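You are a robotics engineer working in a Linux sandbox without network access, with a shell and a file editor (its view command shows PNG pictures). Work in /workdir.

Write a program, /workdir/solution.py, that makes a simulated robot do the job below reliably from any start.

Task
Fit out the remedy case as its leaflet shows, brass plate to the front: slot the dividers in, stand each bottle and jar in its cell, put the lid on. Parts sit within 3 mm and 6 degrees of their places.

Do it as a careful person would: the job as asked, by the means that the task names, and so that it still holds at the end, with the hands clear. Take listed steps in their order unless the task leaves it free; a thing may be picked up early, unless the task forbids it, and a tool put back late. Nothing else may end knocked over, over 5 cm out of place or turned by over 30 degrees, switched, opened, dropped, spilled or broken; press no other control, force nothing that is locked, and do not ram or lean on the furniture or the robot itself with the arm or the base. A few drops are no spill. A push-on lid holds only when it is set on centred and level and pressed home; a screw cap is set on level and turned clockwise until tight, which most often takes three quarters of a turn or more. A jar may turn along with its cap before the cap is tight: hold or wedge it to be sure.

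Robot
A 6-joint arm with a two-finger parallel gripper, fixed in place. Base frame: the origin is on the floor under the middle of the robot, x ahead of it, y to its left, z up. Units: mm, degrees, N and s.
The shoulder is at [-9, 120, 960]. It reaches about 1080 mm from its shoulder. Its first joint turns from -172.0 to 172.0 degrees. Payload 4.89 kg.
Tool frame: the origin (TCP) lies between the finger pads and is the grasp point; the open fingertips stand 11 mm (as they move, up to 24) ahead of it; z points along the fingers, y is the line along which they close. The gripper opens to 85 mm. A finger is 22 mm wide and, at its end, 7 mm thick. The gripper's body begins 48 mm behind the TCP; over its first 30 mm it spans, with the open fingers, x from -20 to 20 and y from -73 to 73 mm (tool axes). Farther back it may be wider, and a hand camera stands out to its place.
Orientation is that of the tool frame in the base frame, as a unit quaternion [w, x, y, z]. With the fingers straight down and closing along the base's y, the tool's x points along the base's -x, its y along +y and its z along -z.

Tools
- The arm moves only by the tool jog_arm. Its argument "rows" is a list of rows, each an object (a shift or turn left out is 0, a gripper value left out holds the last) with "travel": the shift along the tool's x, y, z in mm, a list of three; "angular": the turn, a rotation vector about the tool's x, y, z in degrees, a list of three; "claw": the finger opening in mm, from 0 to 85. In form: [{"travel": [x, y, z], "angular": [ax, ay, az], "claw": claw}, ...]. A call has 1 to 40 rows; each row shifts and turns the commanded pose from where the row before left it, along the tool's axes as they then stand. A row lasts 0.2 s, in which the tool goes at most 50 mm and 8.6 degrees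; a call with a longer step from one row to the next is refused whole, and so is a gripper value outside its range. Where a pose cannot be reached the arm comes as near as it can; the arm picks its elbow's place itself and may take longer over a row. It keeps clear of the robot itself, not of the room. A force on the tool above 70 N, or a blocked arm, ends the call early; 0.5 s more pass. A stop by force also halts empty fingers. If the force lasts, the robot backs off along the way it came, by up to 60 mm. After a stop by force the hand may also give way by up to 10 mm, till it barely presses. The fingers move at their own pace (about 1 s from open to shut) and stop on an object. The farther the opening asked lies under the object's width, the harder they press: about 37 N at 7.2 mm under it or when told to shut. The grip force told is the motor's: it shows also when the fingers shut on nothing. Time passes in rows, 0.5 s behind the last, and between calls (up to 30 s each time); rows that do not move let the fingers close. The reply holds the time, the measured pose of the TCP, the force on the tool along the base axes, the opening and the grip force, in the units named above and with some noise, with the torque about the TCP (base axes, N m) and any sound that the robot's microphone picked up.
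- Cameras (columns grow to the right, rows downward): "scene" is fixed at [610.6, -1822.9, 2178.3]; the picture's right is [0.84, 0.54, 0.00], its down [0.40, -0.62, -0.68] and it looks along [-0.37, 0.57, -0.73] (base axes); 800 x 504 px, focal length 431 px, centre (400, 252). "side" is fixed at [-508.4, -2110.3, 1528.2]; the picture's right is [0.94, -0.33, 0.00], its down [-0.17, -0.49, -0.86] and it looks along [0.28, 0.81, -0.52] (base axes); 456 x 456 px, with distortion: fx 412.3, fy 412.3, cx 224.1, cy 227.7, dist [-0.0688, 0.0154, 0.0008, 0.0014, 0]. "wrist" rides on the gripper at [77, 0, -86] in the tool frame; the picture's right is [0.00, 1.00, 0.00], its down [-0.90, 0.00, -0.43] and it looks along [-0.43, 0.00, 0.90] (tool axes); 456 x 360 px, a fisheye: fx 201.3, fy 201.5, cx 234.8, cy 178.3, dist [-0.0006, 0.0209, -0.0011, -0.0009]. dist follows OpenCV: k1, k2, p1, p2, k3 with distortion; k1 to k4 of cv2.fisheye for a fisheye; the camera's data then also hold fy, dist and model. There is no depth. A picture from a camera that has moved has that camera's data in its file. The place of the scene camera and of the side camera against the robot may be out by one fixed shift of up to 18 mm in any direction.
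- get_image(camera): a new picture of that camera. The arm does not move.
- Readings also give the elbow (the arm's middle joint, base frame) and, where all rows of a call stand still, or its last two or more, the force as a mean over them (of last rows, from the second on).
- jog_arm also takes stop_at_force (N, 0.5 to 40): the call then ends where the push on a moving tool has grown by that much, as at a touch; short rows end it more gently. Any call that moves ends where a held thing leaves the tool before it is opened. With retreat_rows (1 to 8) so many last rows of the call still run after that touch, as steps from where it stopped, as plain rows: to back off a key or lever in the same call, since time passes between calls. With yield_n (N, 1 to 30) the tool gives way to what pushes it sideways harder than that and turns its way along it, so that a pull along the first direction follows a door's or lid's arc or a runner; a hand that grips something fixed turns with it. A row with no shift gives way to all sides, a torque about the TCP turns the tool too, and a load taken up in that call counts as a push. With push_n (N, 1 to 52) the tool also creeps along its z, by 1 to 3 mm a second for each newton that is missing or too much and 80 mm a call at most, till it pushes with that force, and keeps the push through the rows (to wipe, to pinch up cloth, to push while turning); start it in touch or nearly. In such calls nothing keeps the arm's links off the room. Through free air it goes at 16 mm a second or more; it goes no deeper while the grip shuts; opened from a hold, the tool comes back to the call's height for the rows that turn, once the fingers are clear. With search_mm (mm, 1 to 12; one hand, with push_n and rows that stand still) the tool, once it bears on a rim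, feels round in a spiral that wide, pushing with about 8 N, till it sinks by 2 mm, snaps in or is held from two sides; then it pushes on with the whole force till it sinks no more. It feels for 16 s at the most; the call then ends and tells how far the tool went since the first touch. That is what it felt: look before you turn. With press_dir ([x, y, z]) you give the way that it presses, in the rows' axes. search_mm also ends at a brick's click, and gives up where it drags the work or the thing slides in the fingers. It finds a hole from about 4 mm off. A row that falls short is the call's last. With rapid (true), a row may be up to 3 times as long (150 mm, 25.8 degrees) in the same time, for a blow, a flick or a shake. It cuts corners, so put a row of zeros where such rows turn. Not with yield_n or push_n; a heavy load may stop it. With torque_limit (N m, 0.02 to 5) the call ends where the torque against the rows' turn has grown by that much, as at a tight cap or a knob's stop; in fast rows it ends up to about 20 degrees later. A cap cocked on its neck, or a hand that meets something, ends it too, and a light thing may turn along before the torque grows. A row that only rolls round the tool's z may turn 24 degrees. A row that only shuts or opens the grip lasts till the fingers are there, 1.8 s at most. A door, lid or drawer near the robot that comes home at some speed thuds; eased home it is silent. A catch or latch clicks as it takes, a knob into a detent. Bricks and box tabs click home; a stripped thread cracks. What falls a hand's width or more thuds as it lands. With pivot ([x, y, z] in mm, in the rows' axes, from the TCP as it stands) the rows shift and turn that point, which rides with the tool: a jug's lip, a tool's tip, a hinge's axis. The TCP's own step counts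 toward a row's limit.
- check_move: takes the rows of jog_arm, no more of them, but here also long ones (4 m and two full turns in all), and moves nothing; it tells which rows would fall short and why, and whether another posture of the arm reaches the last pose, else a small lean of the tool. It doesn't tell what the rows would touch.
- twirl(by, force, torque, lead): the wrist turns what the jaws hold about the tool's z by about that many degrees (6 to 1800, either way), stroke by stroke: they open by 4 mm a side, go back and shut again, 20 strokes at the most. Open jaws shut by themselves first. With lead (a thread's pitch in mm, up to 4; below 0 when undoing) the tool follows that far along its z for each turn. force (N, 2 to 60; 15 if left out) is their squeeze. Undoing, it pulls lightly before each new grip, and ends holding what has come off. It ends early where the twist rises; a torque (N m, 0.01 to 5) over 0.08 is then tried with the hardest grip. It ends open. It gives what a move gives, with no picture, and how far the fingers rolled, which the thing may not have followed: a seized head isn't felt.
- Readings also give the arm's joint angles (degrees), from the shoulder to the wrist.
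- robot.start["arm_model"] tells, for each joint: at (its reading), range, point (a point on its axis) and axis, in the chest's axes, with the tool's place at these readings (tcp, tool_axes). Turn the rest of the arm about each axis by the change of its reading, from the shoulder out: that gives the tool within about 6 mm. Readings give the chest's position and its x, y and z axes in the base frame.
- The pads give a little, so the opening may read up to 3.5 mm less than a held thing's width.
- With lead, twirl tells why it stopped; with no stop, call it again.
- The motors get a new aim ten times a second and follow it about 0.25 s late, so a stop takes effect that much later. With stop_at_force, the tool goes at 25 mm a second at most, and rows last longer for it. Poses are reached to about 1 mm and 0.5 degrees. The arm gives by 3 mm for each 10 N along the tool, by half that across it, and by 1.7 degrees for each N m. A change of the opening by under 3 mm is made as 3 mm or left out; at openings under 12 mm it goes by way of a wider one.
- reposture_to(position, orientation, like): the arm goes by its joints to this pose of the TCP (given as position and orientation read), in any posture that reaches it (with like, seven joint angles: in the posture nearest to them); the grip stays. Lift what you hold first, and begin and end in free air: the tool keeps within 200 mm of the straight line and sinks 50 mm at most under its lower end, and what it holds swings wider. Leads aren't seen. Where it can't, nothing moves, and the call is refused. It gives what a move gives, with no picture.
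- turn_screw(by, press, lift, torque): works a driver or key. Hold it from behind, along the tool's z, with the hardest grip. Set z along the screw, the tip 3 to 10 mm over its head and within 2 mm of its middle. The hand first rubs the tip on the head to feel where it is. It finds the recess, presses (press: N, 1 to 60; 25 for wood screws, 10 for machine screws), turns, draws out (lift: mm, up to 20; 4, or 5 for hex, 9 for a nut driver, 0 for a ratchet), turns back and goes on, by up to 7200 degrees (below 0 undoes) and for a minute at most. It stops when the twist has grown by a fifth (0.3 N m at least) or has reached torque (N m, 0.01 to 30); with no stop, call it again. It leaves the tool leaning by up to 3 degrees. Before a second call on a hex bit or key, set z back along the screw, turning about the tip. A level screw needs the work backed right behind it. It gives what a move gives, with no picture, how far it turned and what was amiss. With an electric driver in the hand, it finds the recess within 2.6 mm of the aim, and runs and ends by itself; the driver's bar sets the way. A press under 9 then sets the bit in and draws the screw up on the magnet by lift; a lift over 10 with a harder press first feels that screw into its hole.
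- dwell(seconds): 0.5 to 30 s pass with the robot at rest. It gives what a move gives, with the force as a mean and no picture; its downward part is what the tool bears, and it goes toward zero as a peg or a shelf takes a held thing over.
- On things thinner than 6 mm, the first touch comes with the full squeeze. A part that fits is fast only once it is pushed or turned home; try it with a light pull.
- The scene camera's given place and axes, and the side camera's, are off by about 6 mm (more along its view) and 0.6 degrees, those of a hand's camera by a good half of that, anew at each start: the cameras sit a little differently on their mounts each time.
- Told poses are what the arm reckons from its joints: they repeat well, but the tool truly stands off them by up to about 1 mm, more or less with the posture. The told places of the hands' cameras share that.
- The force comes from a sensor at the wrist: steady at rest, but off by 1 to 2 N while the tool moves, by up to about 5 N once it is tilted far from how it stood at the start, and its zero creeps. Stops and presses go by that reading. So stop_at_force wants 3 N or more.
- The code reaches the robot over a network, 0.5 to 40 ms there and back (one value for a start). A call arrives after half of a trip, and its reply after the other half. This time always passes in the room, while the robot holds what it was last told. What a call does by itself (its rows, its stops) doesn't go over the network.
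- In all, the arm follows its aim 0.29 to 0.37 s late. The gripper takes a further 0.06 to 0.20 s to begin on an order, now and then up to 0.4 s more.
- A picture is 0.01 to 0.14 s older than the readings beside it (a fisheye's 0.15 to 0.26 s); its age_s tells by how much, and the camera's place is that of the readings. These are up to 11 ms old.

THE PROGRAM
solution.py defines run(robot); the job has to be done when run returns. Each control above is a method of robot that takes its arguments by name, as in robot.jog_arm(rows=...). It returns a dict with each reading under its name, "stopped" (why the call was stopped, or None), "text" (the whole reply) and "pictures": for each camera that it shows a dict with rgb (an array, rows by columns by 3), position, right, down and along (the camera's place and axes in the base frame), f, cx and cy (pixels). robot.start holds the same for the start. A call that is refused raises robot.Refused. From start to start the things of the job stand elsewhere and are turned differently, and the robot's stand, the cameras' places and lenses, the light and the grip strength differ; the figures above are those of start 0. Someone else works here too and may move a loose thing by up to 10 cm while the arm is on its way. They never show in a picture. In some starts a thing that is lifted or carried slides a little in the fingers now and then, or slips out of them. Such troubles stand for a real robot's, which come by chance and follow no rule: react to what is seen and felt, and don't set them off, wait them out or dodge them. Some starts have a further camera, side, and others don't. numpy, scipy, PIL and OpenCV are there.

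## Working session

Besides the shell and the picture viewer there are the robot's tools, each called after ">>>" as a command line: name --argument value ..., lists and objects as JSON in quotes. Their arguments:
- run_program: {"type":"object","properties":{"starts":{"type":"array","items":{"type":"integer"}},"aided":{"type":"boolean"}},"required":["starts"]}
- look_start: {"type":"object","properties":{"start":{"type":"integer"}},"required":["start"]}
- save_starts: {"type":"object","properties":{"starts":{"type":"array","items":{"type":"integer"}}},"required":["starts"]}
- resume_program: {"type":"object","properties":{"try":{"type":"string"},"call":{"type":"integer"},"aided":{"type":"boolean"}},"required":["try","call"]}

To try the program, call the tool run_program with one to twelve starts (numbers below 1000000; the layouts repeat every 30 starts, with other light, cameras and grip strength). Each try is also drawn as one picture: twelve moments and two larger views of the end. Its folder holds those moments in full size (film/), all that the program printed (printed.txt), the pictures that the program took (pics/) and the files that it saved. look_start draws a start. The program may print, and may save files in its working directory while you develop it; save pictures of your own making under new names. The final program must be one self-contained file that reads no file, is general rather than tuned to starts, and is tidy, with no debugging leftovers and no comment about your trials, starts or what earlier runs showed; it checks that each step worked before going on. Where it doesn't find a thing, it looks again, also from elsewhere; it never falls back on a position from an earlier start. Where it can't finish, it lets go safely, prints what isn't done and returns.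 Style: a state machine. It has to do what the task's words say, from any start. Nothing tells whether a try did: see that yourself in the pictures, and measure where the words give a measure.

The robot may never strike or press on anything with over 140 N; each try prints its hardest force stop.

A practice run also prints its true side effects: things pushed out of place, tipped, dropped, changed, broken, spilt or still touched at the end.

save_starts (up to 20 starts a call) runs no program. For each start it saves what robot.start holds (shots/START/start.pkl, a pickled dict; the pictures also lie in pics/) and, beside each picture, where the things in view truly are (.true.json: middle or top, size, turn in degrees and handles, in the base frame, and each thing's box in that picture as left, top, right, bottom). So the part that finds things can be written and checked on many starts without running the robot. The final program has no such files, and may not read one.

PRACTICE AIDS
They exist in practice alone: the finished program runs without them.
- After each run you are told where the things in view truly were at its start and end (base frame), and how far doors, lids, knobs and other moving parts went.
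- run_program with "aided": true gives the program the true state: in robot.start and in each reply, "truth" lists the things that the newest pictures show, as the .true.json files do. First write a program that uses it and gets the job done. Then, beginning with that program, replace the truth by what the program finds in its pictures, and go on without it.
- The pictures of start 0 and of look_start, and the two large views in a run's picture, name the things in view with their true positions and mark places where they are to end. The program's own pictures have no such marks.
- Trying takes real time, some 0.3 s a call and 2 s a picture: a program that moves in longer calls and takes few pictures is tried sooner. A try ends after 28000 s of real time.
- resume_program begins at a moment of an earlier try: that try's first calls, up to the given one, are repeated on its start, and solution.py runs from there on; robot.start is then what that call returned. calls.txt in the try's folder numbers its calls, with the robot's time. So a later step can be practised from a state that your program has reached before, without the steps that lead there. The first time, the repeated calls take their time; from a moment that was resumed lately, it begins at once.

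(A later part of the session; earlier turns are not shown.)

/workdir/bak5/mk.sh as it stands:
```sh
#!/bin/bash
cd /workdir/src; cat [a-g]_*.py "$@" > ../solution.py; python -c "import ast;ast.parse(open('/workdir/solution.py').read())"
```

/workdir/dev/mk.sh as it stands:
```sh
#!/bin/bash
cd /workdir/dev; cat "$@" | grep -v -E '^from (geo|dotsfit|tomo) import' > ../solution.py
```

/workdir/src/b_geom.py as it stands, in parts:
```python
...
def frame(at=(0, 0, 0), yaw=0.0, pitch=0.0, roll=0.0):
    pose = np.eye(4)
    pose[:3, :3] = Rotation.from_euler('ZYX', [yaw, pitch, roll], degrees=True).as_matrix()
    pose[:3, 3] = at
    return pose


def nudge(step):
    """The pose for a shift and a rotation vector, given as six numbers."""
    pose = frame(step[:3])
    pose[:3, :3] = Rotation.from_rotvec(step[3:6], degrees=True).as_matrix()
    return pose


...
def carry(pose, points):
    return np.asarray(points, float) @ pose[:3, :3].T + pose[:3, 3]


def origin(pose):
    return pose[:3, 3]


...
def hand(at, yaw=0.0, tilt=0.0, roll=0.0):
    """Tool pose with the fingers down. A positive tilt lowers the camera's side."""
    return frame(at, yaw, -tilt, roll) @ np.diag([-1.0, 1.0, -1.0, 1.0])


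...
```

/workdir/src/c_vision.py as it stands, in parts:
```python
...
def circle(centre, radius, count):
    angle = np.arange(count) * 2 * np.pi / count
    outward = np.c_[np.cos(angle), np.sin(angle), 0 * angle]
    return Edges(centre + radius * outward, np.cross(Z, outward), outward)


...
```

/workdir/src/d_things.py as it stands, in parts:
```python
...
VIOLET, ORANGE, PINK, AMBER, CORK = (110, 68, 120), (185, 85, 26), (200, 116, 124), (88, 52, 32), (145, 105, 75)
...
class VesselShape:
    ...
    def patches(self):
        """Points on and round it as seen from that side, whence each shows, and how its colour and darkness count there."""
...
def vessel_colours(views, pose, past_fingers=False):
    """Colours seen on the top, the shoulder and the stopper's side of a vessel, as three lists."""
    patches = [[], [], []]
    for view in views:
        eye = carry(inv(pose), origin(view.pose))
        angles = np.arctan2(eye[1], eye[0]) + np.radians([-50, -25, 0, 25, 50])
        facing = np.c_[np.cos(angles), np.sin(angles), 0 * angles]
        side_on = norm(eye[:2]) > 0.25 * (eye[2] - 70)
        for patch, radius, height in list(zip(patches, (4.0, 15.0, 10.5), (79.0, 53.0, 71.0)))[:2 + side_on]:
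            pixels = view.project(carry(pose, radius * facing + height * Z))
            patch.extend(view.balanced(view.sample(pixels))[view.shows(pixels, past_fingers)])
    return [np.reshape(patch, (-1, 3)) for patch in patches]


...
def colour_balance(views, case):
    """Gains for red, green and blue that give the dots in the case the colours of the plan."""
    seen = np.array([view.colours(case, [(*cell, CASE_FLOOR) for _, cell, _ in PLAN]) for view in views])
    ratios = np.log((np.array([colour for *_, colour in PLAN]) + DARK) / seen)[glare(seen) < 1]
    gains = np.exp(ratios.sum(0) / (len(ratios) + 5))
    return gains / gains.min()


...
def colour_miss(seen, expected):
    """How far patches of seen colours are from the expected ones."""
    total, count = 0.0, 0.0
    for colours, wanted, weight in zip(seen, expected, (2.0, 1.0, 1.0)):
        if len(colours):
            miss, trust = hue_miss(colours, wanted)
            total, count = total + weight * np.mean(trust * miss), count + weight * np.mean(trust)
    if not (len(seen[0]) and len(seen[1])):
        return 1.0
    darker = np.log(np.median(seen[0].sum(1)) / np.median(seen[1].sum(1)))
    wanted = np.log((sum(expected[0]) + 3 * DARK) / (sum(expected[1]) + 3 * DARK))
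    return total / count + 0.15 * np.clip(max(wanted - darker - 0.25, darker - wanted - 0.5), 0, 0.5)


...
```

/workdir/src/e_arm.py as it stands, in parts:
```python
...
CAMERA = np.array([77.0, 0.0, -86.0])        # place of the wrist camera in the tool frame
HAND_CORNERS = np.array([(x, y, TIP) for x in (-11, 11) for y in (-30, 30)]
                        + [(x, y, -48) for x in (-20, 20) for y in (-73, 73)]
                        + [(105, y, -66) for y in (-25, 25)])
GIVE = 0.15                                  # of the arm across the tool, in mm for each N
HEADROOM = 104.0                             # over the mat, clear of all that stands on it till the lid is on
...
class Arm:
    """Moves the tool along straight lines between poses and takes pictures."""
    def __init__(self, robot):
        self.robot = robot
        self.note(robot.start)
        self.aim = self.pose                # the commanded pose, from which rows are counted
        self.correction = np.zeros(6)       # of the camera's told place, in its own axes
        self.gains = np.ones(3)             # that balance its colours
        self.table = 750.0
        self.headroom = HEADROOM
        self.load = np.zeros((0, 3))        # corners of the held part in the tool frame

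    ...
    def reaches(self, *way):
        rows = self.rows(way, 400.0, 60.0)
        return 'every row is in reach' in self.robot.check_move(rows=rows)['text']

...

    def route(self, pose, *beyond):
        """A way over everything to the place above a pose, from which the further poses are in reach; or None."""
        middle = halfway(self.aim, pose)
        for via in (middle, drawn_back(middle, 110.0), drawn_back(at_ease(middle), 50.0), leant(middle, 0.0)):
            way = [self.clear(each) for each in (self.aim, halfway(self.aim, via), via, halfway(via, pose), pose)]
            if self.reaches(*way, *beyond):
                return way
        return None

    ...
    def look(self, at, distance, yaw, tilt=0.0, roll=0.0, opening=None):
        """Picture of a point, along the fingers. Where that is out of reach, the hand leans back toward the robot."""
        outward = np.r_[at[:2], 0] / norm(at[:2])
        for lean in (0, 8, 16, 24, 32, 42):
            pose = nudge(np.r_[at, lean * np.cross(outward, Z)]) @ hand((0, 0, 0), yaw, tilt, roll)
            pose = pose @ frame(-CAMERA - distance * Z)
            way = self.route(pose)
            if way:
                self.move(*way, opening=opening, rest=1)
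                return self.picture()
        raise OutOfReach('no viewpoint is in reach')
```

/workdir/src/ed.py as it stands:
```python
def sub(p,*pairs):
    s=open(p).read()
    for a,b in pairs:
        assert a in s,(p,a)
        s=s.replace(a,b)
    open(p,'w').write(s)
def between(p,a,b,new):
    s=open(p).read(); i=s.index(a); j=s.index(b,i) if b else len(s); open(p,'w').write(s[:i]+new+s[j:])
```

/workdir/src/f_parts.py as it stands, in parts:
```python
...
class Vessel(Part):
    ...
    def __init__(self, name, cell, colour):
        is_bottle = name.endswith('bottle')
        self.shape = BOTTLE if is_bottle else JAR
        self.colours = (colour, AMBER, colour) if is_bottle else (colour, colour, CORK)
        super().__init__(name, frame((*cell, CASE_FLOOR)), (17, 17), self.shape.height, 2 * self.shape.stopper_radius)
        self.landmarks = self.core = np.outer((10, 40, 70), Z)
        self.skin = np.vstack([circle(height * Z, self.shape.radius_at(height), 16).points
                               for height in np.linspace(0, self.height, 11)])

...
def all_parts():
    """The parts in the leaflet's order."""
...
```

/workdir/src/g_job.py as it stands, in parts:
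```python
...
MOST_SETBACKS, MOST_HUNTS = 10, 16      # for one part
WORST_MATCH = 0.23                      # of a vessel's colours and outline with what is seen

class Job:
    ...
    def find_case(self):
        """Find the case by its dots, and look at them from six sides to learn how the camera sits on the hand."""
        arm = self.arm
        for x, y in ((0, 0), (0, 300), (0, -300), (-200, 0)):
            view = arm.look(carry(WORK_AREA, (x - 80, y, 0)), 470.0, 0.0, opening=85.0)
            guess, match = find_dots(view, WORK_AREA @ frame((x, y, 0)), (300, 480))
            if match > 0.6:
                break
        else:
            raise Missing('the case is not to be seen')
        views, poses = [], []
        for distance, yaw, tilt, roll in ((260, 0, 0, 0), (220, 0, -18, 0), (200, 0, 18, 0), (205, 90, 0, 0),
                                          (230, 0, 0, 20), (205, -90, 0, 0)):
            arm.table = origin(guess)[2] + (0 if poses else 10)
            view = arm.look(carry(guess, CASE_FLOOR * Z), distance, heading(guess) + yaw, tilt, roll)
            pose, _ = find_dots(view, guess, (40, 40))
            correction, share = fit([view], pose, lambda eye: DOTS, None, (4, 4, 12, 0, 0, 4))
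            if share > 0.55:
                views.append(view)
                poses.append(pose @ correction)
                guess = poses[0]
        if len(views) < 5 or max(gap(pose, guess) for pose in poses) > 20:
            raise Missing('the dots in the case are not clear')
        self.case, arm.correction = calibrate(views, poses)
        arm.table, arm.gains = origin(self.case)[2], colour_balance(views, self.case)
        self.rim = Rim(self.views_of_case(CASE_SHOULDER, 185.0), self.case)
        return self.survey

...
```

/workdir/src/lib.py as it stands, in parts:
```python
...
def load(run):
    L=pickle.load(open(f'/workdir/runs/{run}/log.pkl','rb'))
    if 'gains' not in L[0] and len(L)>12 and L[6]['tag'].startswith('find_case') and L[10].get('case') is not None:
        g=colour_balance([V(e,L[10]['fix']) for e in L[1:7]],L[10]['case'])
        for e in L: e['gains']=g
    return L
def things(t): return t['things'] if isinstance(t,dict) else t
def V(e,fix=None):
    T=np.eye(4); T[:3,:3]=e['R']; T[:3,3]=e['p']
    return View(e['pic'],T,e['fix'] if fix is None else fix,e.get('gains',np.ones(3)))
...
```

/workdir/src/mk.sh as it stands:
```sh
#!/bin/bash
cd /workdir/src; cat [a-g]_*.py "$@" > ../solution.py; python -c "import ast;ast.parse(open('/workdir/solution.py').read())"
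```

```bash
cd /workdir/src; python - <<'E'
from ed import *
sub('d_things.py',('"""Colours seen on the top, the shoulder and the stopper\'s side of a vessel, as three lists."""','"""Colours seen on the top, the shoulder, the stopper\'s side and the label of a vessel, as four lists."""'),
("patches = [[], [], []]","patches = [[], [], [], []]"),
("list(zip(patches, (4.0, 15.0, 10.5), (79.0, 53.0, 71.0)))[:2 + side_on]","zip(patches[:4 if side_on else 2], (4, 15, 10.5, 16), (79, 53, 71, 25))"),
("(2.0, 1.0, 1.0)):","(3.0, 1.0, 1.0, 1.0)):"))
sub('f_parts.py',("(colour, AMBER, colour) if is_bottle else (colour, colour, CORK)","(colour, AMBER, colour, colour) if is_bottle else (colour, colour, CORK, colour)"))
sub('g_job.py',("WORST_MATCH = 0.23","WORST_MATCH = 0.24"),
("        arm.table, arm.gains = origin(self.case)[2], colour_balance(views, self.case)\n","        arm.mat, arm.table, arm.gains = self.case, origin(self.case)[2], colour_balance(views, self.case)\n"))
sub('e_arm.py',("GIVE = 0.15 ","WRIST = circle(-290 * Z, 55.0, 8).points     # its far end\nGIVE = 0.15 "),
("        self.table = 750.0\n","        self.mat = None                     # pose of its middle, once that is known\n        self.table = 750.0\n"),
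('''    def route(self''','''    def has_room(self, pose):
        """Whether the hand keeps off the wall to the left of the mat and off the leaflet, which leans behind it."""
        if self.mat is None:
            return True
        x, y, z = carry(inv(self.mat) @ pose, np.vstack([HAND_CORNERS, WRIST])).T
        return y.max() < 560 and not np.any((x > 225) & (x > z + 175) & (y < 210))

    def route(self'''),
("            if self.reaches(*way, *beyond):","            if all(map(self.has_room, (*way[2:], *beyond))) and self.reaches(*way, *beyond):"))
between('e_arm.py','''        """Picture of a point''',"            pose = pose @ frame(-CAMERA",'''        """Picture of a point, along the fingers. If need be, the hand leans back toward the robot or tilts less."""
        outward = np.r_[at[:2], 0] / norm(at[:2])
        for share, back in product((1.0, 0.4), (0, 8, 16, 24, 32, 42)):
            pose = nudge(np.r_[at, back * np.cross(outward, Z)]) @ hand((0, 0, 0), yaw, share * tilt, share * roll)
''')
E
cat > t_room.py <<'E'
exec(open('lib.py').read())
import collections
C=collections.Counter(); mx={}
parts=all_parts()[5:15]; lo=[]
for f in sorted(glob.glob('/workdir/runs/0[23]*/log.pkl')):
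    run=f.split('/')[3]
    if int(run[:3])<24: continue
    L=load(run); case=next((e['case'] for e in L if e.get('case') is not None),None)
    if case is None: continue
    a=Arm.__new__(Arm); a.mat=case
    for e in L:
        T=np.eye(4); T[:3,:3]=e['R']; T[:3,3]=e['p']; k=e['tag'].split()[0]
        x,y,z=carry(inv(case)@T,np.vstack([HAND_CORNERS,WRIST])).T
        mx[k]=np.maximum(mx.get(k,-999),(y.max(),np.where(y<210,x-z,-999).max()))
        if not a.has_room(T): C[run,k,'y%d'%y.max() if y.max()>560 else 'x']+=1
        p=[p for p in parts if e['tag']=='locate '+p.name]
        if p and e['part'] is not None and e['truth']:
            p=p[0]; t=[t for t in things(e['truth']) if p.name.split()[0] in t['name'] and t['tilt']<3 and norm(e['part'][:2,3]-t['centre'][:2])<3]
            if t: lo.append((round(colour_miss(vessel_colours([V(e)],e['part'],True),p.colours),2),run,p.name))
print(C); print(mx); print(len(lo),sorted(lo)[-8:])
E
python t_room.py; python t_vr.py '030*'
```

```text
Counter({('028_start157', 'search', 'y572'): 2, ('027_start157', 'search', 'y573'): 1, ('028_start164', 'search', 'y573'): 1, ('030_start197', 'hunt', 'y569'): 1, ('030_start199', 'hunt', 'y593'): 1, ('030_start199', 'hunt', 'y596'): 1, ('030_start199', 'hunt', 'y603'): 1})
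{'find_case': array([279.41,  22.6 ]), 'survey': array([404.19,  19.47]), 'record': array([334.61, -33.93]), 'hunt': array([603.38, 143.47]), 'insert': array([155.71, -77.98]), 'verify': array([146.74, -37.8 ]), 'draw_out': array([146.94, -38.69]), 'put_down': array([  34.66, -114.3 ]), 'fetch': array([229.13, -73.27]), 'locate': array([474.44, 125.14]), 'search': array([573.73, -12.48]), 'pick': array([559.94, -10.24])}
751 [(np.float64(0.18), '027_start157', 'marigold jar'), (np.float64(0.18), '028_start157', 'valerian bottle'), (np.float64(0.18), '028_start163', 'thyme bottle'), (np.float64(0.18), '030_start182', 'thyme bottle'), (np.float64(0.18), '030_start194', 'violet jar'), (np.float64(0.19), '027_start151', 'thyme bottle'), (np.float64(0.21), '030_start193', 'violet jar'), (np.float64(0.21), '030_start193', 'violet jar')]
0 150 rose j t0 rank [0] wide 0.27/0.26 0.37(243) 0.45(1) 0.46(1)
1 186 rose j t0 rank [0] wide 0.29/0.25 0.36(242) 0.41(0) 0.22(325)
2 197 violet t0 rank [] wide -1.00/0.26 0.34(306) 0.21(275) 0.24(653)
3 197 violet t0 rank [] wide -1.00/0.25 0.31(280) 0.21(712) 0.22(706)
4 197 violet t0 rank [] wide -1.00/0.25 0.32(282) 0.20(279) 0.23(658) | sage  [ 0 -1  0]
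5 197 violet t0 rank [] wide -1.00/0.26 0.33(307) 0.21(662) 0.20(278) | sage  [-1  0  0]
6 197 violet t0 rank [] wide -1.00/0.26 0.34(308) 0.22(663) 0.24(653)
7 197 violet t0 rank [0] wide 0.38/0.25 0.52(1) 0.31(278) 0.22(718)
8 199 thyme  t0 rank [0] wide 0.65/0.39 0.65(1) | viole None | sage  [0 3 1]
9 199 violet t0 rank [1] wide -1.00/0.25 0.33(277) 0.20(66) 0.27(273) | sage  [0 3 1]
10 199 violet t0 rank [1] wide -1.00/0.25 0.31(279) | sage  [-1  3  1]
11 199 violet t0 rank [1, 2] wide -1.00/0.25 0.30(276) | sage  [0 1 1]
12 199 violet t0 rank [1, 2] wide -1.00/0.25 0.31(275) | sage  [0 2 1]
13 199 violet t0 rank [1] wide -1.00/0.25 0.31(277) | sage  [0 3 1] | linde [0 1 1]
14 199 violet t0 rank [1] wide -1.00/0.25 0.31(277) | sage  [0 4 1] | linde [0 1 1]
15 199 violet t0 rank [1, 2] wide -1.00/0.25 0.30(280) 0.28(423) 0.28(345) | sage  [-1  3  1]
16 199 violet t0 rank [1, 2] wide -1.00/0.25 0.32(284) 0.20(269) 0.33(532) | sage  [0 3 1] | linde [0 1 1]
17 199 violet t0 rank [1] wide -1.00/0.25 0.33(278) 0.28(389) 0.26(274) | sage  [0 3 1]
18 199 violet t0 rank [1, 2] wide -1.00/0.25 0.35(277) 0.21(69) 0.28(428) | sage  [0 3 1] | linde [-1  1  1]
19 199 violet t0 rank [1, 2] wide -1.00/0.25 0.31(278) 0.21(273) 0.35(532) | sage  [0 3 1] | linde [0 1 1]
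```

```bash
cd /workdir/src; ./mk.sh x_dev.py; mkdir -p ../bak8; cp [a-g]_*.py x_*.py lib.py ../bak8/; df -h /workdir | tail -1; du -sh ../runs
```

```text
/dev/vda        252G   15G   67G  18% /
12G	../runs
```

>>> run_program --starts '[197,199,210,211,212,213,214,215,216,217,218,219]' --aided true

```text
start 197: the program ran to its end; ended at 746 s after 698 calls; force stops 0; side effects: none; picture: runs/031_start197/film.png
truly, at the start (base frame, mm): short divider middle [632.0, 566.0, 775.0], turned -83.0 degrees; short divider middle [637.0, 526.0, 775.0], turned -83.0 degrees; short divider middle [642.0, 487.0, 775.0], turned -83.0 degrees; short divider middle [647.0, 447.0, 775.0], turned -83.0 degrees; long divider middle [732.0, 518.0, 775.0], turned -83.0 degrees; hawthorn tincture bottle middle [540.0, 81.0, 791.0], turned -83.0 degrees; valerian tincture bottle middle [495.0, 489.0, 791.0], turned -83.0 degrees; arnica tincture bottle middle [642.0, -37.0, 791.0], turned 87.0 degrees; thyme tincture bottle middle [561.0, 406.0, 791.0], turned -83.0 degrees; yarrow tincture bottle middle [567.0, -97.0, 791.0], turned -83.0 degrees; corked violet jar middle [466.0, 568.0, 792.0], turned -159.0 degrees; corked marigold jar middle [636.0, -88.0, 792.0], turned -83.0 degrees; corked sage jar middle [552.0, 22.0, 792.0], turned -83.0 degrees; corked rose jar middle [498.0, 424.0, 792.0], turned -83.0 degrees; corked linden jar middle [613.0, 60.0, 792.0], turned -83.0 degrees; case lid middle [755.0, 12.0, 796.0], turned -83.0 degrees
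truly, at the end (base frame, mm): short divider middle [625.0, 313.0, 782.0], turned -83.0 degrees; short divider middle [634.0, 234.0, 782.0], turned -83.0 degrees; short divider middle [639.0, 194.0, 782.0], turned -83.0 degrees; long divider middle [632.0, 254.0, 782.0], turned -83.0 degrees; hawthorn tincture bottle middle [642.0, 335.0, 801.0], turned -84.0 degrees; valerian tincture bottle middle [646.0, 296.0, 801.0], turned -84.0 degrees; arnica tincture bottle middle [651.0, 256.0, 801.0], turned 57.0 degrees; thyme tincture bottle middle [656.0, 217.0, 801.0], turned -84.0 degrees; yarrow tincture bottle middle [661.0, 177.0, 801.0], turned -84.0 degrees; corked violet jar middle [603.0, 330.0, 802.0], turned -164.0 degrees; corked marigold jar middle [607.0, 292.0, 802.0], turned -84.0 degrees; corked sage jar middle [612.0, 252.0, 802.0], turned -83.0 degrees; corked rose jar middle [617.0, 212.0, 802.0], turned -83.0 degrees; corked linden jar middle [621.0, 171.0, 802.0], turned -84.0 degrees; case lid middle [632.0, 254.0, 844.0], turned -83.0 degrees; remedy case middle [631.0, 254.0, 780.0], turned -83.0 degrees
short divider 1: it did not go in
The case is fitted out and its lid is on.

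start 199: the program ran to its end; ended at 698 s after 645 calls; force stops 0; side effects: none; picture: runs/031_start199/film.png
truly, at the start (base frame, mm): short divider middle [755.0, 290.0, 775.0], turned -96.0 degrees; short divider middle [751.0, 250.0, 775.0], turned -96.0 degrees; short divider middle [746.0, 210.0, 775.0], turned -96.0 degrees; short divider middle [742.0, 171.0, 775.0], turned -96.0 degrees; long divider middle [841.0, 220.0, 775.0], turned -96.0 degrees; hawthorn tincture bottle middle [554.0, -160.0, 791.0], turned -96.0 degrees; valerian tincture bottle middle [625.0, 252.0, 791.0], turned 45.0 degrees; arnica tincture bottle middle [610.0, -287.0, 791.0], turned -96.0 degrees; thyme tincture bottle middle [649.0, 151.0, 791.0], turned -96.0 degrees; yarrow tincture bottle middle [539.0, -340.0, 791.0], turned -96.0 degrees; corked violet jar middle [615.0, 336.0, 792.0], turned -96.0 degrees; corked marigold jar middle [608.0, -348.0, 792.0], turned -96.0 degrees; corked sage jar middle [552.0, -221.0, 792.0], turned -96.0 degrees; corked rose jar middle [592.0, 182.0, 792.0], turned -96.0 degrees; corked linden jar middle [620.0, -198.0, 792.0], turned -96.0 degrees; case lid middle [759.0, -291.0, 796.0], turned -82.0 degrees
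truly, at the end (base frame, mm): short divider middle [690.0, 46.0, 782.0], turned -97.0 degrees; short divider middle [681.0, -34.0, 782.0], turned -96.0 degrees; long divider middle [683.0, -14.0, 782.0], turned -97.0 degrees; hawthorn tincture bottle middle [713.0, 63.0, 801.0], turned -91.0 degrees; valerian tincture bottle middle [709.0, 25.0, 801.0], turned 44.0 degrees; arnica tincture bottle middle [704.0, -16.0, 801.0], turned -96.0 degrees; thyme tincture bottle middle [699.0, -55.0, 801.0], turned -96.0 degrees; yarrow tincture bottle middle [694.0, -95.0, 801.0], turned -97.0 degrees; corked violet jar middle [674.0, 68.0, 802.0], turned -96.0 degrees; corked marigold jar middle [668.0, 28.0, 802.0], turned -96.0 degrees; corked sage jar middle [664.0, -11.0, 802.0], turned -97.0 degrees; corked rose jar middle [659.0, -50.0, 802.0], turned -97.0 degrees; corked linden jar middle [654.0, -91.0, 802.0], turned -91.0 degrees; case lid middle [684.0, -14.0, 844.0], turned -97.0 degrees; remedy case middle [683.0, -14.0, 780.0], turned -97.0 degrees; cream work board middle [686.0, -14.0, 753.0], turned -96.0 degrees
The case is fitted out and its lid is on.

start 210: the program ran to its end; ended at 1410 s after 1152 calls; force stops 0; side effects: none; picture: runs/031_start210/film.png
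truly, at the start (base frame, mm): short divider middle [760.0, 537.0, 775.0], turned -86.0 degrees; short divider middle [763.0, 497.0, 775.0], turned -86.0 degrees; short divider middle [766.0, 457.0, 775.0], turned -86.0 degrees; short divider middle [769.0, 418.0, 775.0], turned -86.0 degrees; long divider middle [857.0, 485.0, 775.0], turned -86.0 degrees; hawthorn tincture bottle middle [647.0, 57.0, 791.0], turned -86.0 degrees; valerian tincture bottle middle [602.0, 449.0, 791.0], turned -10.0 degrees; arnica tincture bottle middle [726.0, -57.0, 791.0], turned -86.0 degrees; thyme tincture bottle middle [682.0, 381.0, 791.0], turned -86.0 degrees; yarrow tincture bottle middle [666.0, -122.0, 791.0], turned -86.0 degrees; corked violet jar middle [613.0, 556.0, 792.0], turned -86.0 degrees; corked marigold jar middle [719.0, -109.0, 792.0], turned -168.0 degrees; corked sage jar middle [657.0, -2.0, 792.0], turned -86.0 degrees; corked rose jar middle [620.0, 401.0, 792.0], turned -86.0 degrees; corked linden jar middle [719.0, 33.0, 792.0], turned -86.0 degrees; case lid middle [859.0, -22.0, 796.0], turned -86.0 degrees
truly, at the end (base frame, mm): short divider middle [740.0, 285.0, 782.0], turned -86.0 degrees; short divider middle [749.0, 165.0, 782.0], turned -86.0 degrees; long divider middle [745.0, 225.0, 782.0], turned -86.0 degrees; hawthorn tincture bottle middle [758.0, 306.0, 801.0], turned -86.0 degrees; valerian tincture bottle middle [761.0, 268.0, 801.0], turned 19.0 degrees; thyme tincture bottle middle [768.0, 187.0, 801.0], turned -85.0 degrees; yarrow tincture bottle middle [770.0, 148.0, 801.0], turned -86.0 degrees; corked violet jar middle [719.0, 304.0, 802.0], turned -85.0 degrees; corked marigold jar middle [722.0, 264.0, 802.0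], turned -167.0 degrees; corked sage jar middle [726.0, 223.0, 802.0], turned -86.0 degrees; corked rose jar middle [728.0, 185.0, 802.0], turned -86.0 degrees; corked linden jar middle [731.0, 144.0, 802.0], turned -80.0 degrees; case lid middle [744.0, 226.0, 844.0], turned -86.0 degrees; remedy case middle [744.0, 226.0, 780.0], turned -86.0 degrees; cream work board middle [749.0, 226.0, 753.0], turned -86.0 degrees; remedy case leaflet middle [1079.0, 215.0, 873.0], turned -96.0 degrees
short divider 1: the part slipped out of the fingers
short divider 1: the part slipped out of the fingers
short divider 1: the part slipped out of the fingers
short divider 1: it did not go in
short divider 4: it did not go in
long divider: it did not go in
The case is fitted out and its lid is on.

start 211: the program ran to its end; ended at 1666 s after 1686 calls; force stops 0; side effects: none; picture: runs/031_start211/film.png
truly, at the start (base frame, mm): short divider middle [748.0, 346.0, 775.0], turned -94.0 degrees; short divider middle [745.0, 306.0, 775.0], turned -94.0 degrees; short divider middle [743.0, 266.0, 775.0], turned -94.0 degrees; short divider middle [740.0, 226.0, 775.0], turned -94.0 degrees; long divider middle [837.0, 280.0, 775.0], turned -94.0 degrees; hawthorn tincture bottle middle [568.0, -113.0, 791.0], turned -94.0 degrees; valerian tincture bottle middle [599.0, 296.0, 791.0], turned -94.0 degrees; arnica tincture bottle middle [648.0, -235.0, 791.0], turned 163.0 degrees; thyme tincture bottle middle [648.0, 202.0, 791.0], turned -94.0 degrees; yarrow tincture bottle middle [576.0, -276.0, 791.0], turned -8.0 degrees; corked violet jar middle [605.0, 385.0, 792.0], turned -94.0 degrees; corked marigold jar middle [632.0, -298.0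, 792.0], turned -94.0 degrees; corked sage jar middle [569.0, -174.0, 792.0], turned -94.0 degrees; corked rose jar middle [590.0, 231.0, 792.0], turned -94.0 degrees; corked linden jar middle [636.0, -148.0, 792.0], turned -94.0 degrees; case lid middle [767.0, -221.0, 796.0], turned -94.0 degrees
truly, at the end (base frame, mm): short divider middle [697.0, 98.0, 782.0], turned -94.0 degrees; short divider middle [692.0, 19.0, 782.0], turned -94.0 degrees; long divider middle [693.0, 39.0, 782.0], turned -94.0 degrees; hawthorn tincture bottle middle [719.0, 118.0, 801.0], turned -95.0 degrees; valerian tincture bottle middle [716.0, 78.0, 801.0], turned -94.0 degrees; arnica tincture bottle middle [714.0, 38.0, 801.0], turned 163.0 degrees; thyme tincture bottle middle [712.0, -2.0, 801.0], turned -94.0 degrees; yarrow tincture bottle middle [709.0, -41.0, 801.0], turned -8.0 degrees; corked violet jar middle [680.0, 121.0, 802.0], turned -89.0 degrees; corked marigold jar middle [677.0, 81.0, 802.0], turned -94.0 degrees; corked sage jar middle [674.0, 41.0, 802.0], turned -94.0 degrees; corked rose jar middle [671.0, 1.0, 802.0], turned -94.0 degrees; corked linden jar middle [668.0, -39.0, 802.0], turned -94.0 degrees; case lid middle [693.0, 39.0, 844.0], turned -94.0 degrees; remedy case middle [693.0, 39.0, 780.0], turned -94.0 degrees; cream work board middle [693.0, 39.0, 753.0], turned -94.0 degrees
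rose jar: it is not in its place
rose jar: it is not to be seen
rose jar: it is not to be seen
rose jar: the fingers shut to 10 mm
rose jar: it is not to be seen
rose jar: it is not to be seen
rose jar: it is not to be seen
rose jar: the fingers shut to 10 mm
rose jar: it is not to be seen
rose jar: it is not where it was
The case is fitted out and its lid is on.

start 212: the program ran to its end; ended at 716 s after 655 calls; force stops 0; side effects: none; picture: runs/031_start212/film.png
truly, at the start (base frame, mm): short divider middle [747.0, 302.0, 775.0], turned -98.0 degrees; short divider middle [742.0, 263.0, 775.0], turned -98.0 degrees; short divider middle [736.0, 223.0, 775.0], turned -98.0 degrees; short divider middle [731.0, 183.0, 775.0], turned -98.0 degrees; long divider middle [831.0, 231.0, 775.0], turned -98.0 degrees; hawthorn tincture bottle middle [518.0, -142.0, 791.0], turned -14.0 degrees; valerian tincture bottle middle [595.0, 262.0, 791.0], turned -98.0 degrees; arnica tincture bottle middle [589.0, -272.0, 791.0], turned -98.0 degrees; thyme tincture bottle middle [638.0, 166.0, 791.0], turned -98.0 degrees; yarrow tincture bottle middle [517.0, -323.0, 791.0], turned -98.0 degrees; corked violet jar middle [607.0, 351.0, 792.0], turned -98.0 degrees; corked marigold jar middle [586.0, -332.0, 792.0], turned -98.0 degrees; corked sage jar middle [533.0, -204.0, 792.0], turned -98.0 degrees; corked rose jar middle [582.0, 198.0, 792.0], turned -98.0 degrees; corked linden jar middle [590.0, -196.0, 792.0], turned 29.0 degrees; case lid middle [726.0, -265.0, 796.0], turned -98.0 degrees
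truly, at the end (base frame, mm): short divider middle [679.0, 59.0, 782.0], turned -99.0 degrees; short divider middle [662.0, -59.0, 782.0], turned -98.0 degrees; long divider middle [670.0, 0.0, 782.0], turned -98.0 degrees; hawthorn tincture bottle middle [702.0, 77.0, 801.0], turned -15.0 degrees; valerian tincture bottle middle [696.0, 37.0, 801.0], turned -94.0 degrees; arnica tincture bottle middle [690.0, -3.0, 801.0], turned -98.0 degrees; thyme tincture bottle middle [685.0, -43.0, 801.0], turned -98.0 degrees; yarrow tincture bottle middle [677.0, -83.0, 801.0], turned -98.0 degrees; corked violet jar middle [664.0, 83.0, 802.0], turned -98.0 degrees; corked marigold jar middle [656.0, 42.0, 802.0], turned -98.0 degrees; corked sage jar middle [651.0, 3.0, 802.0], turned -98.0 degrees; corked rose jar middle [644.0, -37.0, 802.0], turned -98.0 degrees; corked linden jar middle [639.0, -76.0, 802.0], turned 28.0 degrees; case lid middle [671.0, -1.0, 844.0], turned -98.0 degrees; remedy case middle [670.0, 0.0, 780.0], turned -98.0 degrees; cream work board middle [671.0, 0.0, 753.0], turned -98.0 degrees
The case is fitted out and its lid is on.

start 213: the program ran to its end; ended at 706 s after 660 calls; force stops 0; side effects: none; picture: runs/031_start213/film.png
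truly, at the start (base frame, mm): short divider middle [709.0, 382.0, 775.0], turned -86.0 degrees; short divider middle [712.0, 342.0, 775.0], turned -86.0 degrees; short divider middle [715.0, 302.0, 775.0], turned -86.0 degrees; short divider middle [718.0, 262.0, 775.0], turned -86.0 degrees; long divider middle [806.0, 328.0, 775.0], turned -86.0 degrees; hawthorn tincture bottle middle [593.0, -98.0, 791.0], turned -86.0 degrees; valerian tincture bottle middle [586.0, 313.0, 791.0], turned 139.0 degrees; arnica tincture bottle middle [671.0, -213.0, 791.0], turned -86.0 degrees; thyme tincture bottle middle [630.0, 226.0, 791.0], turned -86.0 degrees; yarrow tincture bottle middle [610.0, -277.0, 791.0], turned -86.0 degrees; corked violet jar middle [563.0, 401.0, 792.0], turned -86.0 degrees; corked marigold jar middle [680.0, -272.0, 792.0], turned -86.0 degrees; corked sage jar middle [602.0, -157.0, 792.0], turned -86.0 degrees; corked rose jar middle [569.0, 246.0, 792.0], turned -86.0 degrees; corked linden jar middle [665.0, -123.0, 792.0], turned -86.0 degrees; case lid middle [804.0, -178.0, 796.0], turned -86.0 degrees
truly, at the end (base frame, mm): short divider middle [688.0, 130.0, 782.0], turned -86.0 degrees; short divider middle [691.0, 89.0, 782.0], turned -86.0 degrees; short divider middle [694.0, 50.0, 782.0], turned -85.0 degrees; short divider middle [698.0, 10.0, 782.0], turned -85.0 degrees; long divider middle [693.0, 70.0, 782.0], turned -85.0 degrees; hawthorn tincture bottle middle [705.0, 152.0, 801.0], turned -86.0 degrees; valerian tincture bottle middle [711.0, 111.0, 801.0], turned 139.0 degrees; arnica tincture bottle middle [712.0, 72.0, 801.0], turned -85.0 degrees; thyme tincture bottle middle [716.0, 32.0, 801.0], turned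 -86.0 degrees; yarrow tincture bottle middle [719.0, -8.0, 801.0], turned -85.0 degrees; corked violet jar middle [665.0, 149.0, 802.0], turned -85.0 degrees; corked marigold jar middle [669.0, 108.0, 802.0], turned -86.0 degrees; corked sage jar middle [674.0, 68.0, 802.0], turned -85.0 degrees; corked rose jar middle [676.0, 28.0, 802.0], turned -86.0 degrees; corked linden jar middle [679.0, -11.0, 802.0], turned -85.0 degrees; case lid middle [692.0, 70.0, 844.0], turned -85.0 degrees
The case is fitted out and its lid is on.

start 214: the program ran to its end; ended at 798 s after 857 calls; force stops 0; side effects: none; picture: runs/031_start214/film.png
truly, at the start (base frame, mm): short divider middle [954.0, 218.0, 775.0], turned -104.0 degrees; short divider middle [934.0, 140.0, 775.0], turned -104.0 degrees; short divider middle [925.0, 101.0, 775.0], turned -104.0 degrees; long divider middle [1029.0, 137.0, 775.0], turned -104.0 degrees; hawthorn tincture bottle middle [694.0, -202.0, 791.0], turned -104.0 degrees; valerian tincture bottle middle [795.0, 212.0, 791.0], turned 37.0 degrees; arnica tincture bottle middle [711.0, -343.0, 791.0], turned -106.0 degrees; thyme tincture bottle middle [830.0, 94.0, 791.0], turned -104.0 degrees; yarrow tincture bottle middle [656.0, -378.0, 791.0], turned -104.0 degrees; corked violet jar middle [819.0, 297.0, 792.0], turned -118.0 degrees; corked marigold jar middle [724.0, -395.0, 792.0], turned -104.0 degrees; corked sage jar middle [692.0, -274.0, 792.0], turned 132.0 degrees; corked rose jar middle [778.0, 133.0, 792.0], turned -104.0 degrees; corked linden jar middle [755.0, -248.0, 792.0], turned -104.0 degrees; case lid middle [870.0, -344.0, 796.0], turned -104.0 degrees; remedy case middle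 [845.0, -74.0, 780.0], turned -104.0 degrees
truly, at the end (base frame, mm): short divider middle [836.0, -93.0, 782.0], turned -103.0 degrees; short divider middle [828.0, -132.0, 782.0], turned -104.0 degrees; long divider middle [842.0, -73.0, 782.0], turned -104.0 degrees; hawthorn tincture bottle middle [879.0, -1.0, 801.0], turned -104.0 degrees; valerian tincture bottle middle [870.0, -40.0, 801.0], turned 37.0 degrees; arnica tincture bottle middle [860.0, -79.0, 801.0], turned -106.0 degrees; thyme tincture bottle middle [852.0, -116.0, 801.0], turned -104.0 degrees; yarrow tincture bottle middle [842.0, -156.0, 801.0], turned -104.0 degrees; corked violet jar middle [841.0, 8.0, 802.0], turned -118.0 degrees; corked marigold jar middle [831.0, -30.0, 802.0], turned -104.0 degrees; corked sage jar middle [822.0, -69.0, 802.0], turned 132.0 degrees; corked rose jar middle [812.0, -108.0, 802.0], turned -104.0 degrees; corked linden jar middle [802.0, -146.0, 802.0], turned -105.0 degrees; case lid middle [842.0, -73.0, 844.0], turned -103.0 degrees; remedy case middle [842.0, -73.0, 780.0], turned -104.0 degrees; cream work board middle [845.0, -74.0, 753.0], turned -104.0 degrees
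yarrow bottle: the part slipped out of the fingers
The case is fitted out and its lid is on.

start 215: the program ran to its end; ended at 732 s after 686 calls; force stops 0; side effects: none; picture: runs/031_start215/film.png
truly, at the start (base frame, mm): short divider middle [810.0, 262.0, 775.0], turned -96.0 degrees; short divider middle [806.0, 223.0, 775.0], turned -96.0 degrees; short divider middle [801.0, 183.0, 775.0], turned -96.0 degrees; short divider middle [796.0, 143.0, 775.0], turned -96.0 degrees; long divider middle [896.0, 192.0, 775.0], turned -96.0 degrees; hawthorn tincture bottle middle [608.0, -188.0, 791.0], turned -96.0 degrees; valerian tincture bottle middle [659.0, 219.0, 791.0], turned -96.0 degrees; arnica tincture bottle middle [685.0, -308.0, 791.0], turned -97.0 degrees; thyme tincture bottle middle [711.0, 139.0, 791.0], turned 144.0 degrees; yarrow tincture bottle middle [593.0, -367.0, 791.0], turned -96.0 degrees; corked violet jar middle [669.0, 308.0, 792.0], turned -96.0 degrees; corked marigold jar middle [653.0, -390.0, 792.0], turned 47.0 degrees; corked sage jar middle [606.0, -248.0, 792.0], turned -96.0 degrees; corked rose jar middle [647.0, 155.0, 792.0], turned -96.0 degrees; corked linden jar middle [680.0, -241.0, 792.0], turned 70.0 degrees; case lid middle [801.0, -305.0, 796.0], turned -96.0 degrees
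truly, at the end (base frame, mm): short divider middle [745.0, 18.0, 782.0], turned -97.0 degrees; short divider middle [736.0, -61.0, 782.0], turned -96.0 degrees; long divider middle [738.0, -41.0, 782.0], turned -96.0 degrees; hawthorn tincture bottle middle [767.0, 36.0, 801.0], turned -97.0 degrees; valerian tincture bottle middle [762.0, -4.0, 801.0], turned -97.0 degrees; arnica tincture bottle middle [759.0, -45.0, 801.0], turned -97.0 degrees; thyme tincture bottle middle [753.0, -83.0, 801.0], turned 144.0 degrees; yarrow tincture bottle middle [750.0, -123.0, 801.0], turned -96.0 degrees; corked violet jar middle [728.0, 40.0, 802.0], turned -97.0 degrees; corked marigold jar middle [723.0, 2.0, 802.0], turned 47.0 degrees; corked sage jar middle [718.0, -40.0, 802.0], turned -96.0 degrees; corked rose jar middle [714.0, -79.0, 802.0], turned -97.0 degrees; corked linden jar middle [709.0, -119.0, 802.0], turned 69.0 degrees; case lid middle [739.0, -41.0, 844.0], turned -97.0 degrees; remedy case middle [738.0, -41.0, 780.0], turned -97.0 degrees; cream work board middle [740.0, -42.0, 753.0], turned -96.0 degrees
The case is fitted out and its lid is on.

start 216: the program ran to its end; ended at 752 s after 692 calls; force stops 0; side effects: none; picture: runs/031_start216/film.png
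truly, at the start (base frame, mm): short divider middle [875.0, 229.0, 775.0], turned -100.0 degrees; short divider middle [868.0, 189.0, 775.0], turned -100.0 degrees; short divider middle [861.0, 150.0, 775.0], turned -100.0 degrees; short divider middle [854.0, 110.0, 775.0], turned -100.0 degrees; long divider middle [956.0, 153.0, 775.0], turned -100.0 degrees; hawthorn tincture bottle middle [645.0, -208.0, 791.0], turned -100.0 degrees; valerian tincture bottle middle [722.0, 195.0, 791.0], turned -100.0 degrees; arnica tincture bottle middle [693.0, -338.0, 791.0], turned -100.0 degrees; thyme tincture bottle middle [760.0, 97.0, 791.0], turned -100.0 degrees; yarrow tincture bottle middle [618.0, -386.0, 791.0], turned -100.0 degrees; corked violet jar middle [754.0, 280.0, 792.0], turned -178.0 degrees; corked marigold jar middle [671.0, -400.0, 792.0], turned -104.0 degrees; corked sage jar middle [639.0, -268.0, 792.0], turned -100.0 degrees; corked rose jar middle [706.0, 132.0, 792.0], turned -100.0 degrees; corked linden jar middle [718.0, -239.0, 792.0], turned 153.0 degrees; case lid middle [830.0, -337.0, 796.0], turned -100.0 degrees
truly, at the end (base frame, mm): short divider middle [796.0, -11.0, 782.0], turned -100.0 degrees; short divider middle [783.0, -90.0, 782.0], turned -99.0 degrees; short divider middle [776.0, -130.0, 782.0], turned -100.0 degrees; long divider middle [785.0, -70.0, 782.0], turned -100.0 degrees; hawthorn tincture bottle middle [819.0, 6.0, 801.0], turned -100.0 degrees; valerian tincture bottle middle [813.0, -34.0, 801.0], turned -100.0 degrees; arnica tincture bottle middle [806.0, -73.0, 801.0], turned -100.0 degrees; thyme tincture bottle middle [798.0, -113.0, 801.0], turned -100.0 degrees; yarrow tincture bottle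 middle [793.0, -153.0, 801.0], turned -100.0 degrees; corked violet jar middle [779.0, 12.0, 802.0], turned -178.0 degrees; corked marigold jar middle [772.0, -28.0, 802.0], turned -104.0 degrees; corked sage jar middle [766.0, -67.0, 802.0], turned -100.0 degrees; corked rose jar middle [759.0, -105.0, 802.0], turned -100.0 degrees; corked linden jar middle [753.0, -145.0, 802.0], turned 154.0 degrees; case lid middle [785.0, -70.0, 844.0], turned -100.0 degrees; remedy case middle [786.0, -70.0, 780.0], turned -100.0 degrees
The case is fitted out and its lid is on.

start 217: the program ran to its end; ended at 717 s after 666 calls; force stops 0; side effects: none; picture: runs/031_start217/film.png
truly, at the start (base frame, mm): short divider middle [703.0, 460.0, 775.0], turned -82.0 degrees; short divider middle [709.0, 421.0, 775.0], turned -82.0 degrees; short divider middle [715.0, 381.0, 775.0], turned -82.0 degrees; short divider middle [721.0, 342.0, 775.0], turned -82.0 degrees; long divider middle [804.0, 415.0, 775.0], turned -82.0 degrees; hawthorn tincture bottle middle [623.0, -26.0, 791.0], turned -82.0 degrees; valerian tincture bottle middle [568.0, 380.0, 791.0], turned -82.0 degrees; arnica tincture bottle middle [710.0, -135.0, 791.0], turned -82.0 degrees; thyme tincture bottle middle [636.0, 299.0, 791.0], turned -82.0 degrees; yarrow tincture bottle middle [654.0, -204.0, 791.0], turned -82.0 degrees; corked violet jar middle [555.0, 469.0, 792.0], turned -82.0 degrees; corked marigold jar middle [707.0, -192.0, 792.0], turned 58.0 degrees; corked sage jar middle [637.0, -85.0, 792.0], turned -82.0 degrees; corked rose jar middle [573.0, 315.0, 792.0], turned -82.0 degrees; corked linden jar middle [707.0, -63.0, 792.0], turned -148.0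 degrees; case lid middle [840.0, -91.0, 796.0], turned -82.0 degrees
truly, at the end (base frame, mm): short divider middle [703.0, 208.0, 782.0], turned -81.0 degrees; short divider middle [715.0, 129.0, 782.0], turned -81.0 degrees; short divider middle [721.0, 90.0, 782.0], turned -81.0 degrees; long divider middle [711.0, 148.0, 782.0], turned -81.0 degrees; hawthorn tincture bottle middle [718.0, 231.0, 801.0], turned -81.0 degrees; valerian tincture bottle middle [726.0, 192.0, 801.0], turned -81.0 degrees; arnica tincture bottle middle [732.0, 152.0, 801.0], turned -81.0 degrees; thyme tincture bottle middle [739.0, 114.0, 801.0], turned -81.0 degrees; yarrow tincture bottle middle [745.0, 73.0, 801.0], turned -81.0 degrees; corked violet jar middle [679.0, 225.0, 802.0], turned -81.0 degrees; corked marigold jar middle [685.0, 185.0, 802.0], turned 59.0 degrees; corked sage jar middle [691.0, 146.0, 802.0], turned -81.0 degrees; corked rose jar middle [698.0, 107.0, 802.0], turned -80.0 degrees; corked linden jar middle [704.0, 67.0, 802.0], turned -147.0 degrees; case lid middle [712.0, 149.0, 844.0], turned -81.0 degrees; remedy case middle [712.0, 149.0, 780.0], turned -81.0 degrees
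The case is fitted out and its lid is on.

start 218: the program ran to its end; ended at 717 s after 644 calls; force stops 0; side effects: none; picture: runs/031_start218/film.png
truly, at the start (base frame, mm): short divider middle [623.0, 494.0, 775.0], turned -81.0 degrees; short divider middle [629.0, 454.0, 775.0], turned -81.0 degrees; short divider middle [636.0, 415.0, 775.0], turned -81.0 degrees; short divider middle [643.0, 376.0, 775.0], turned -81.0 degrees; long divider middle [724.0, 450.0, 775.0], turned -81.0 degrees; hawthorn tincture bottle middle [539.0, 7.0, 791.0], turned -64.0 degrees; valerian tincture bottle middle [490.0, 411.0, 791.0], turned -81.0 degrees; arnica tincture bottle middle [627.0, -105.0, 791.0], turned 37.0 degrees; thyme tincture bottle middle [559.0, 331.0, 791.0], turned -81.0 degrees; yarrow tincture bottle middle [586.0, -171.0, 791.0], turned -81.0 degrees; corked violet jar middle [456.0, 514.0, 792.0], turned 158.0 degrees; corked marigold jar middle [655.0, -160.0, 792.0], turned -81.0 degrees; corked sage jar middle [567.0, -53.0, 792.0], turned -81.0 degrees; corked rose jar middle [480.0, 355.0, 792.0], turned -154.0 degrees; corked linden jar middle [626.0, -12.0, 792.0], turned -81.0 degrees; case lid middle [770.0, -54.0, 796.0], turned -81.0 degrees
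truly, at the end (base frame, mm): short divider middle [626.0, 241.0, 782.0], turned -81.0 degrees; short divider middle [633.0, 202.0, 782.0], turned -81.0 degrees; short divider middle [646.0, 123.0, 782.0], turned -80.0 degrees; long divider middle [636.0, 182.0, 782.0], turned -81.0 degrees; hawthorn tincture bottle middle [643.0, 265.0, 801.0], turned -64.0 degrees; valerian tincture bottle middle [650.0, 225.0, 801.0], turned -81.0 degrees; arnica tincture bottle middle [655.0, 185.0, 801.0], turned 37.0 degrees; thyme tincture bottle middle [663.0, 146.0, 801.0], turned -80.0 degrees; yarrow tincture bottle middle [670.0, 107.0, 801.0], turned -81.0 degrees; corked violet jar middle [602.0, 257.0, 802.0], turned 158.0 degrees; corked marigold jar middle [610.0, 219.0, 802.0], turned -81.0 degrees; corked sage jar middle [616.0, 179.0, 802.0], turned -81.0 degrees; corked rose jar middle [623.0, 141.0, 802.0], turned -154.0 degrees; corked linden jar middle [629.0, 100.0, 802.0], turned -81.0 degrees; case lid middle [636.0, 182.0, 844.0], turned -81.0 degrees; remedy case middle [636.0, 182.0, 780.0], turned -81.0 degrees
The case is fitted out and its lid is on.

start 219: the program ran to its end; ended at 803 s after 838 calls; force stops 0; side effects: none; picture: runs/031_start219/film.png
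truly, at the start (base frame, mm): short divider middle [942.0, 146.0, 775.0], turned -105.0 degrees; short divider middle [932.0, 107.0, 775.0], turned -105.0 degrees; short divider middle [922.0, 69.0, 775.0], turned -105.0 degrees; short divider middle [912.0, 30.0, 775.0], turned -105.0 degrees; long divider middle [1017.0, 64.0, 775.0], turned -105.0 degrees; hawthorn tincture bottle middle [677.0, -270.0, 791.0], turned -105.0 degrees; valerian tincture bottle middle [787.0, 125.0, 791.0], turned -105.0 degrees; arnica tincture bottle middle [715.0, -404.0, 791.0], turned -105.0 degrees; thyme tincture bottle middle [817.0, 24.0, 791.0], turned -105.0 degrees; yarrow tincture bottle middle [636.0, -446.0, 791.0], turned -105.0 degrees; corked violet jar middle [820.0, 181.0, 792.0], turned 76.0 degrees; corked marigold jar middle [704.0, -464.0, 792.0], turned -105.0 degrees; corked sage jar middle [667.0, -330.0, 792.0], turned -105.0 degrees; corked rose jar middle [765.0, 63.0, 792.0], turned -105.0 degrees; corked linden jar middle [738.0, -317.0, 792.0], turned -105.0 degrees; case lid middle [852.0, -414.0, 796.0], turned -105.0 degrees
truly, at the end (base frame, mm): short divider middle [843.0, -86.0, 782.0], turned -105.0 degrees; short divider middle [812.0, -202.0, 782.0], turned -104.0 degrees; long divider middle [827.0, -143.0, 782.0], turned -105.0 degrees; hawthorn tincture bottle middle [868.0, -72.0, 801.0], turned -105.0 degrees; valerian tincture bottle middle [858.0, -111.0, 801.0], turned -105.0 degrees; arnica tincture bottle middle [848.0, -150.0, 801.0], turned -105.0 degrees; thyme tincture bottle middle [837.0, -188.0, 801.0], turned -105.0 degrees; yarrow tincture bottle middle [826.0, -226.0, 801.0], turned -105.0 degrees; corked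 violet jar middle [828.0, -62.0, 802.0], turned 76.0 degrees; corked marigold jar middle [820.0, -99.0, 802.0], turned -105.0 degrees; corked sage jar middle [809.0, -139.0, 802.0], turned -104.0 degrees; corked rose jar middle [799.0, -177.0, 802.0], turned -105.0 degrees; corked linden jar middle [788.0, -216.0, 802.0], turned -105.0 degrees; case lid middle [828.0, -144.0, 844.0], turned -105.0 degrees; remedy case middle [828.0, -144.0, 780.0], turned -105.0 degrees; cream work board middle [829.0, -145.0, 753.0], turned -105.0 degrees
thyme bottle: the part slipped out of the fingers
The case is fitted out and its lid is on.
```

```bash
cd /workdir/src; cat rl.sh; awk '/^locate rose/{f=1} /^locate linden/{f=0} f' ../runs/031_start211/dev.txt | grep -v "rim\|case \[" | cut -c1-170 | head -120
```

```text
#!/bin/bash
# recovery log: rl.sh RUN FROM TO
grep -n -E "^DROP|refine|found|plan|! trouble|opening|^postpone|^slide|^hunt|! Dropped" /workdir/runs/$1/dev.txt | awk -F: -v a=${2:-0} -v b=${3:-99999} '$1>=a && $1<=b' | sed 's/  */ /g; s/\. / /g; s/\.\]/]/g; s/\[ /[/g; s/normal [0-9]* //' | cut -c1-140
locate rose jar t 1547.1
   fit #377  [ 0.4 -1.   0.   0.   0.   0. ] 0.29 true [ 0.4  0.3 -0.6] tilt 0
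  ! trouble it is not where it was
search rose jar t 1550.5
   rose  [ 0.3 -1.6 -0.6]  linde [-2. -0.2 -0.6] 
locate rose jar t 1567.3
   fit #384  [-0.5 -2.1  0.   0.   0.   0. ] 0.32 true [ 0.9  0.5 -0.6] tilt 0 col 0.05
   fit #385  [ 0.1 -0.4  0.   0.   0.   0. ] 0.40 true [ 0.8  1.  -0.6] tilt 0 col 0.05
   fit #385  [0.  0.2 0.  0.  0.  0. ] 0.32 true [ 0.8  0.8 -0.6] tilt 0 col 0.05
   grip [ 0.  0. 88.] tilt 0
pick rose jar t 1573.5
insert rose jar t 1583.7
   fit #386  [ 0.5 -0.5 -0.9  0.3 -0.3  0. ] 0.64 true [ 0.1  1.2 -0.7] tilt 0
   touch 5.0 short of aim [-0.1  0.4 12.7] F [ 0.   0.3 -0.2]
   gap 0.7
release rose jar t 1596.9
verify rose jar t 1599.1
   fit #388  [-0.2  0.8 -0.6  0.   0.   0. ] 0.53 true [0.8 0.2 0. ] tilt 0
```

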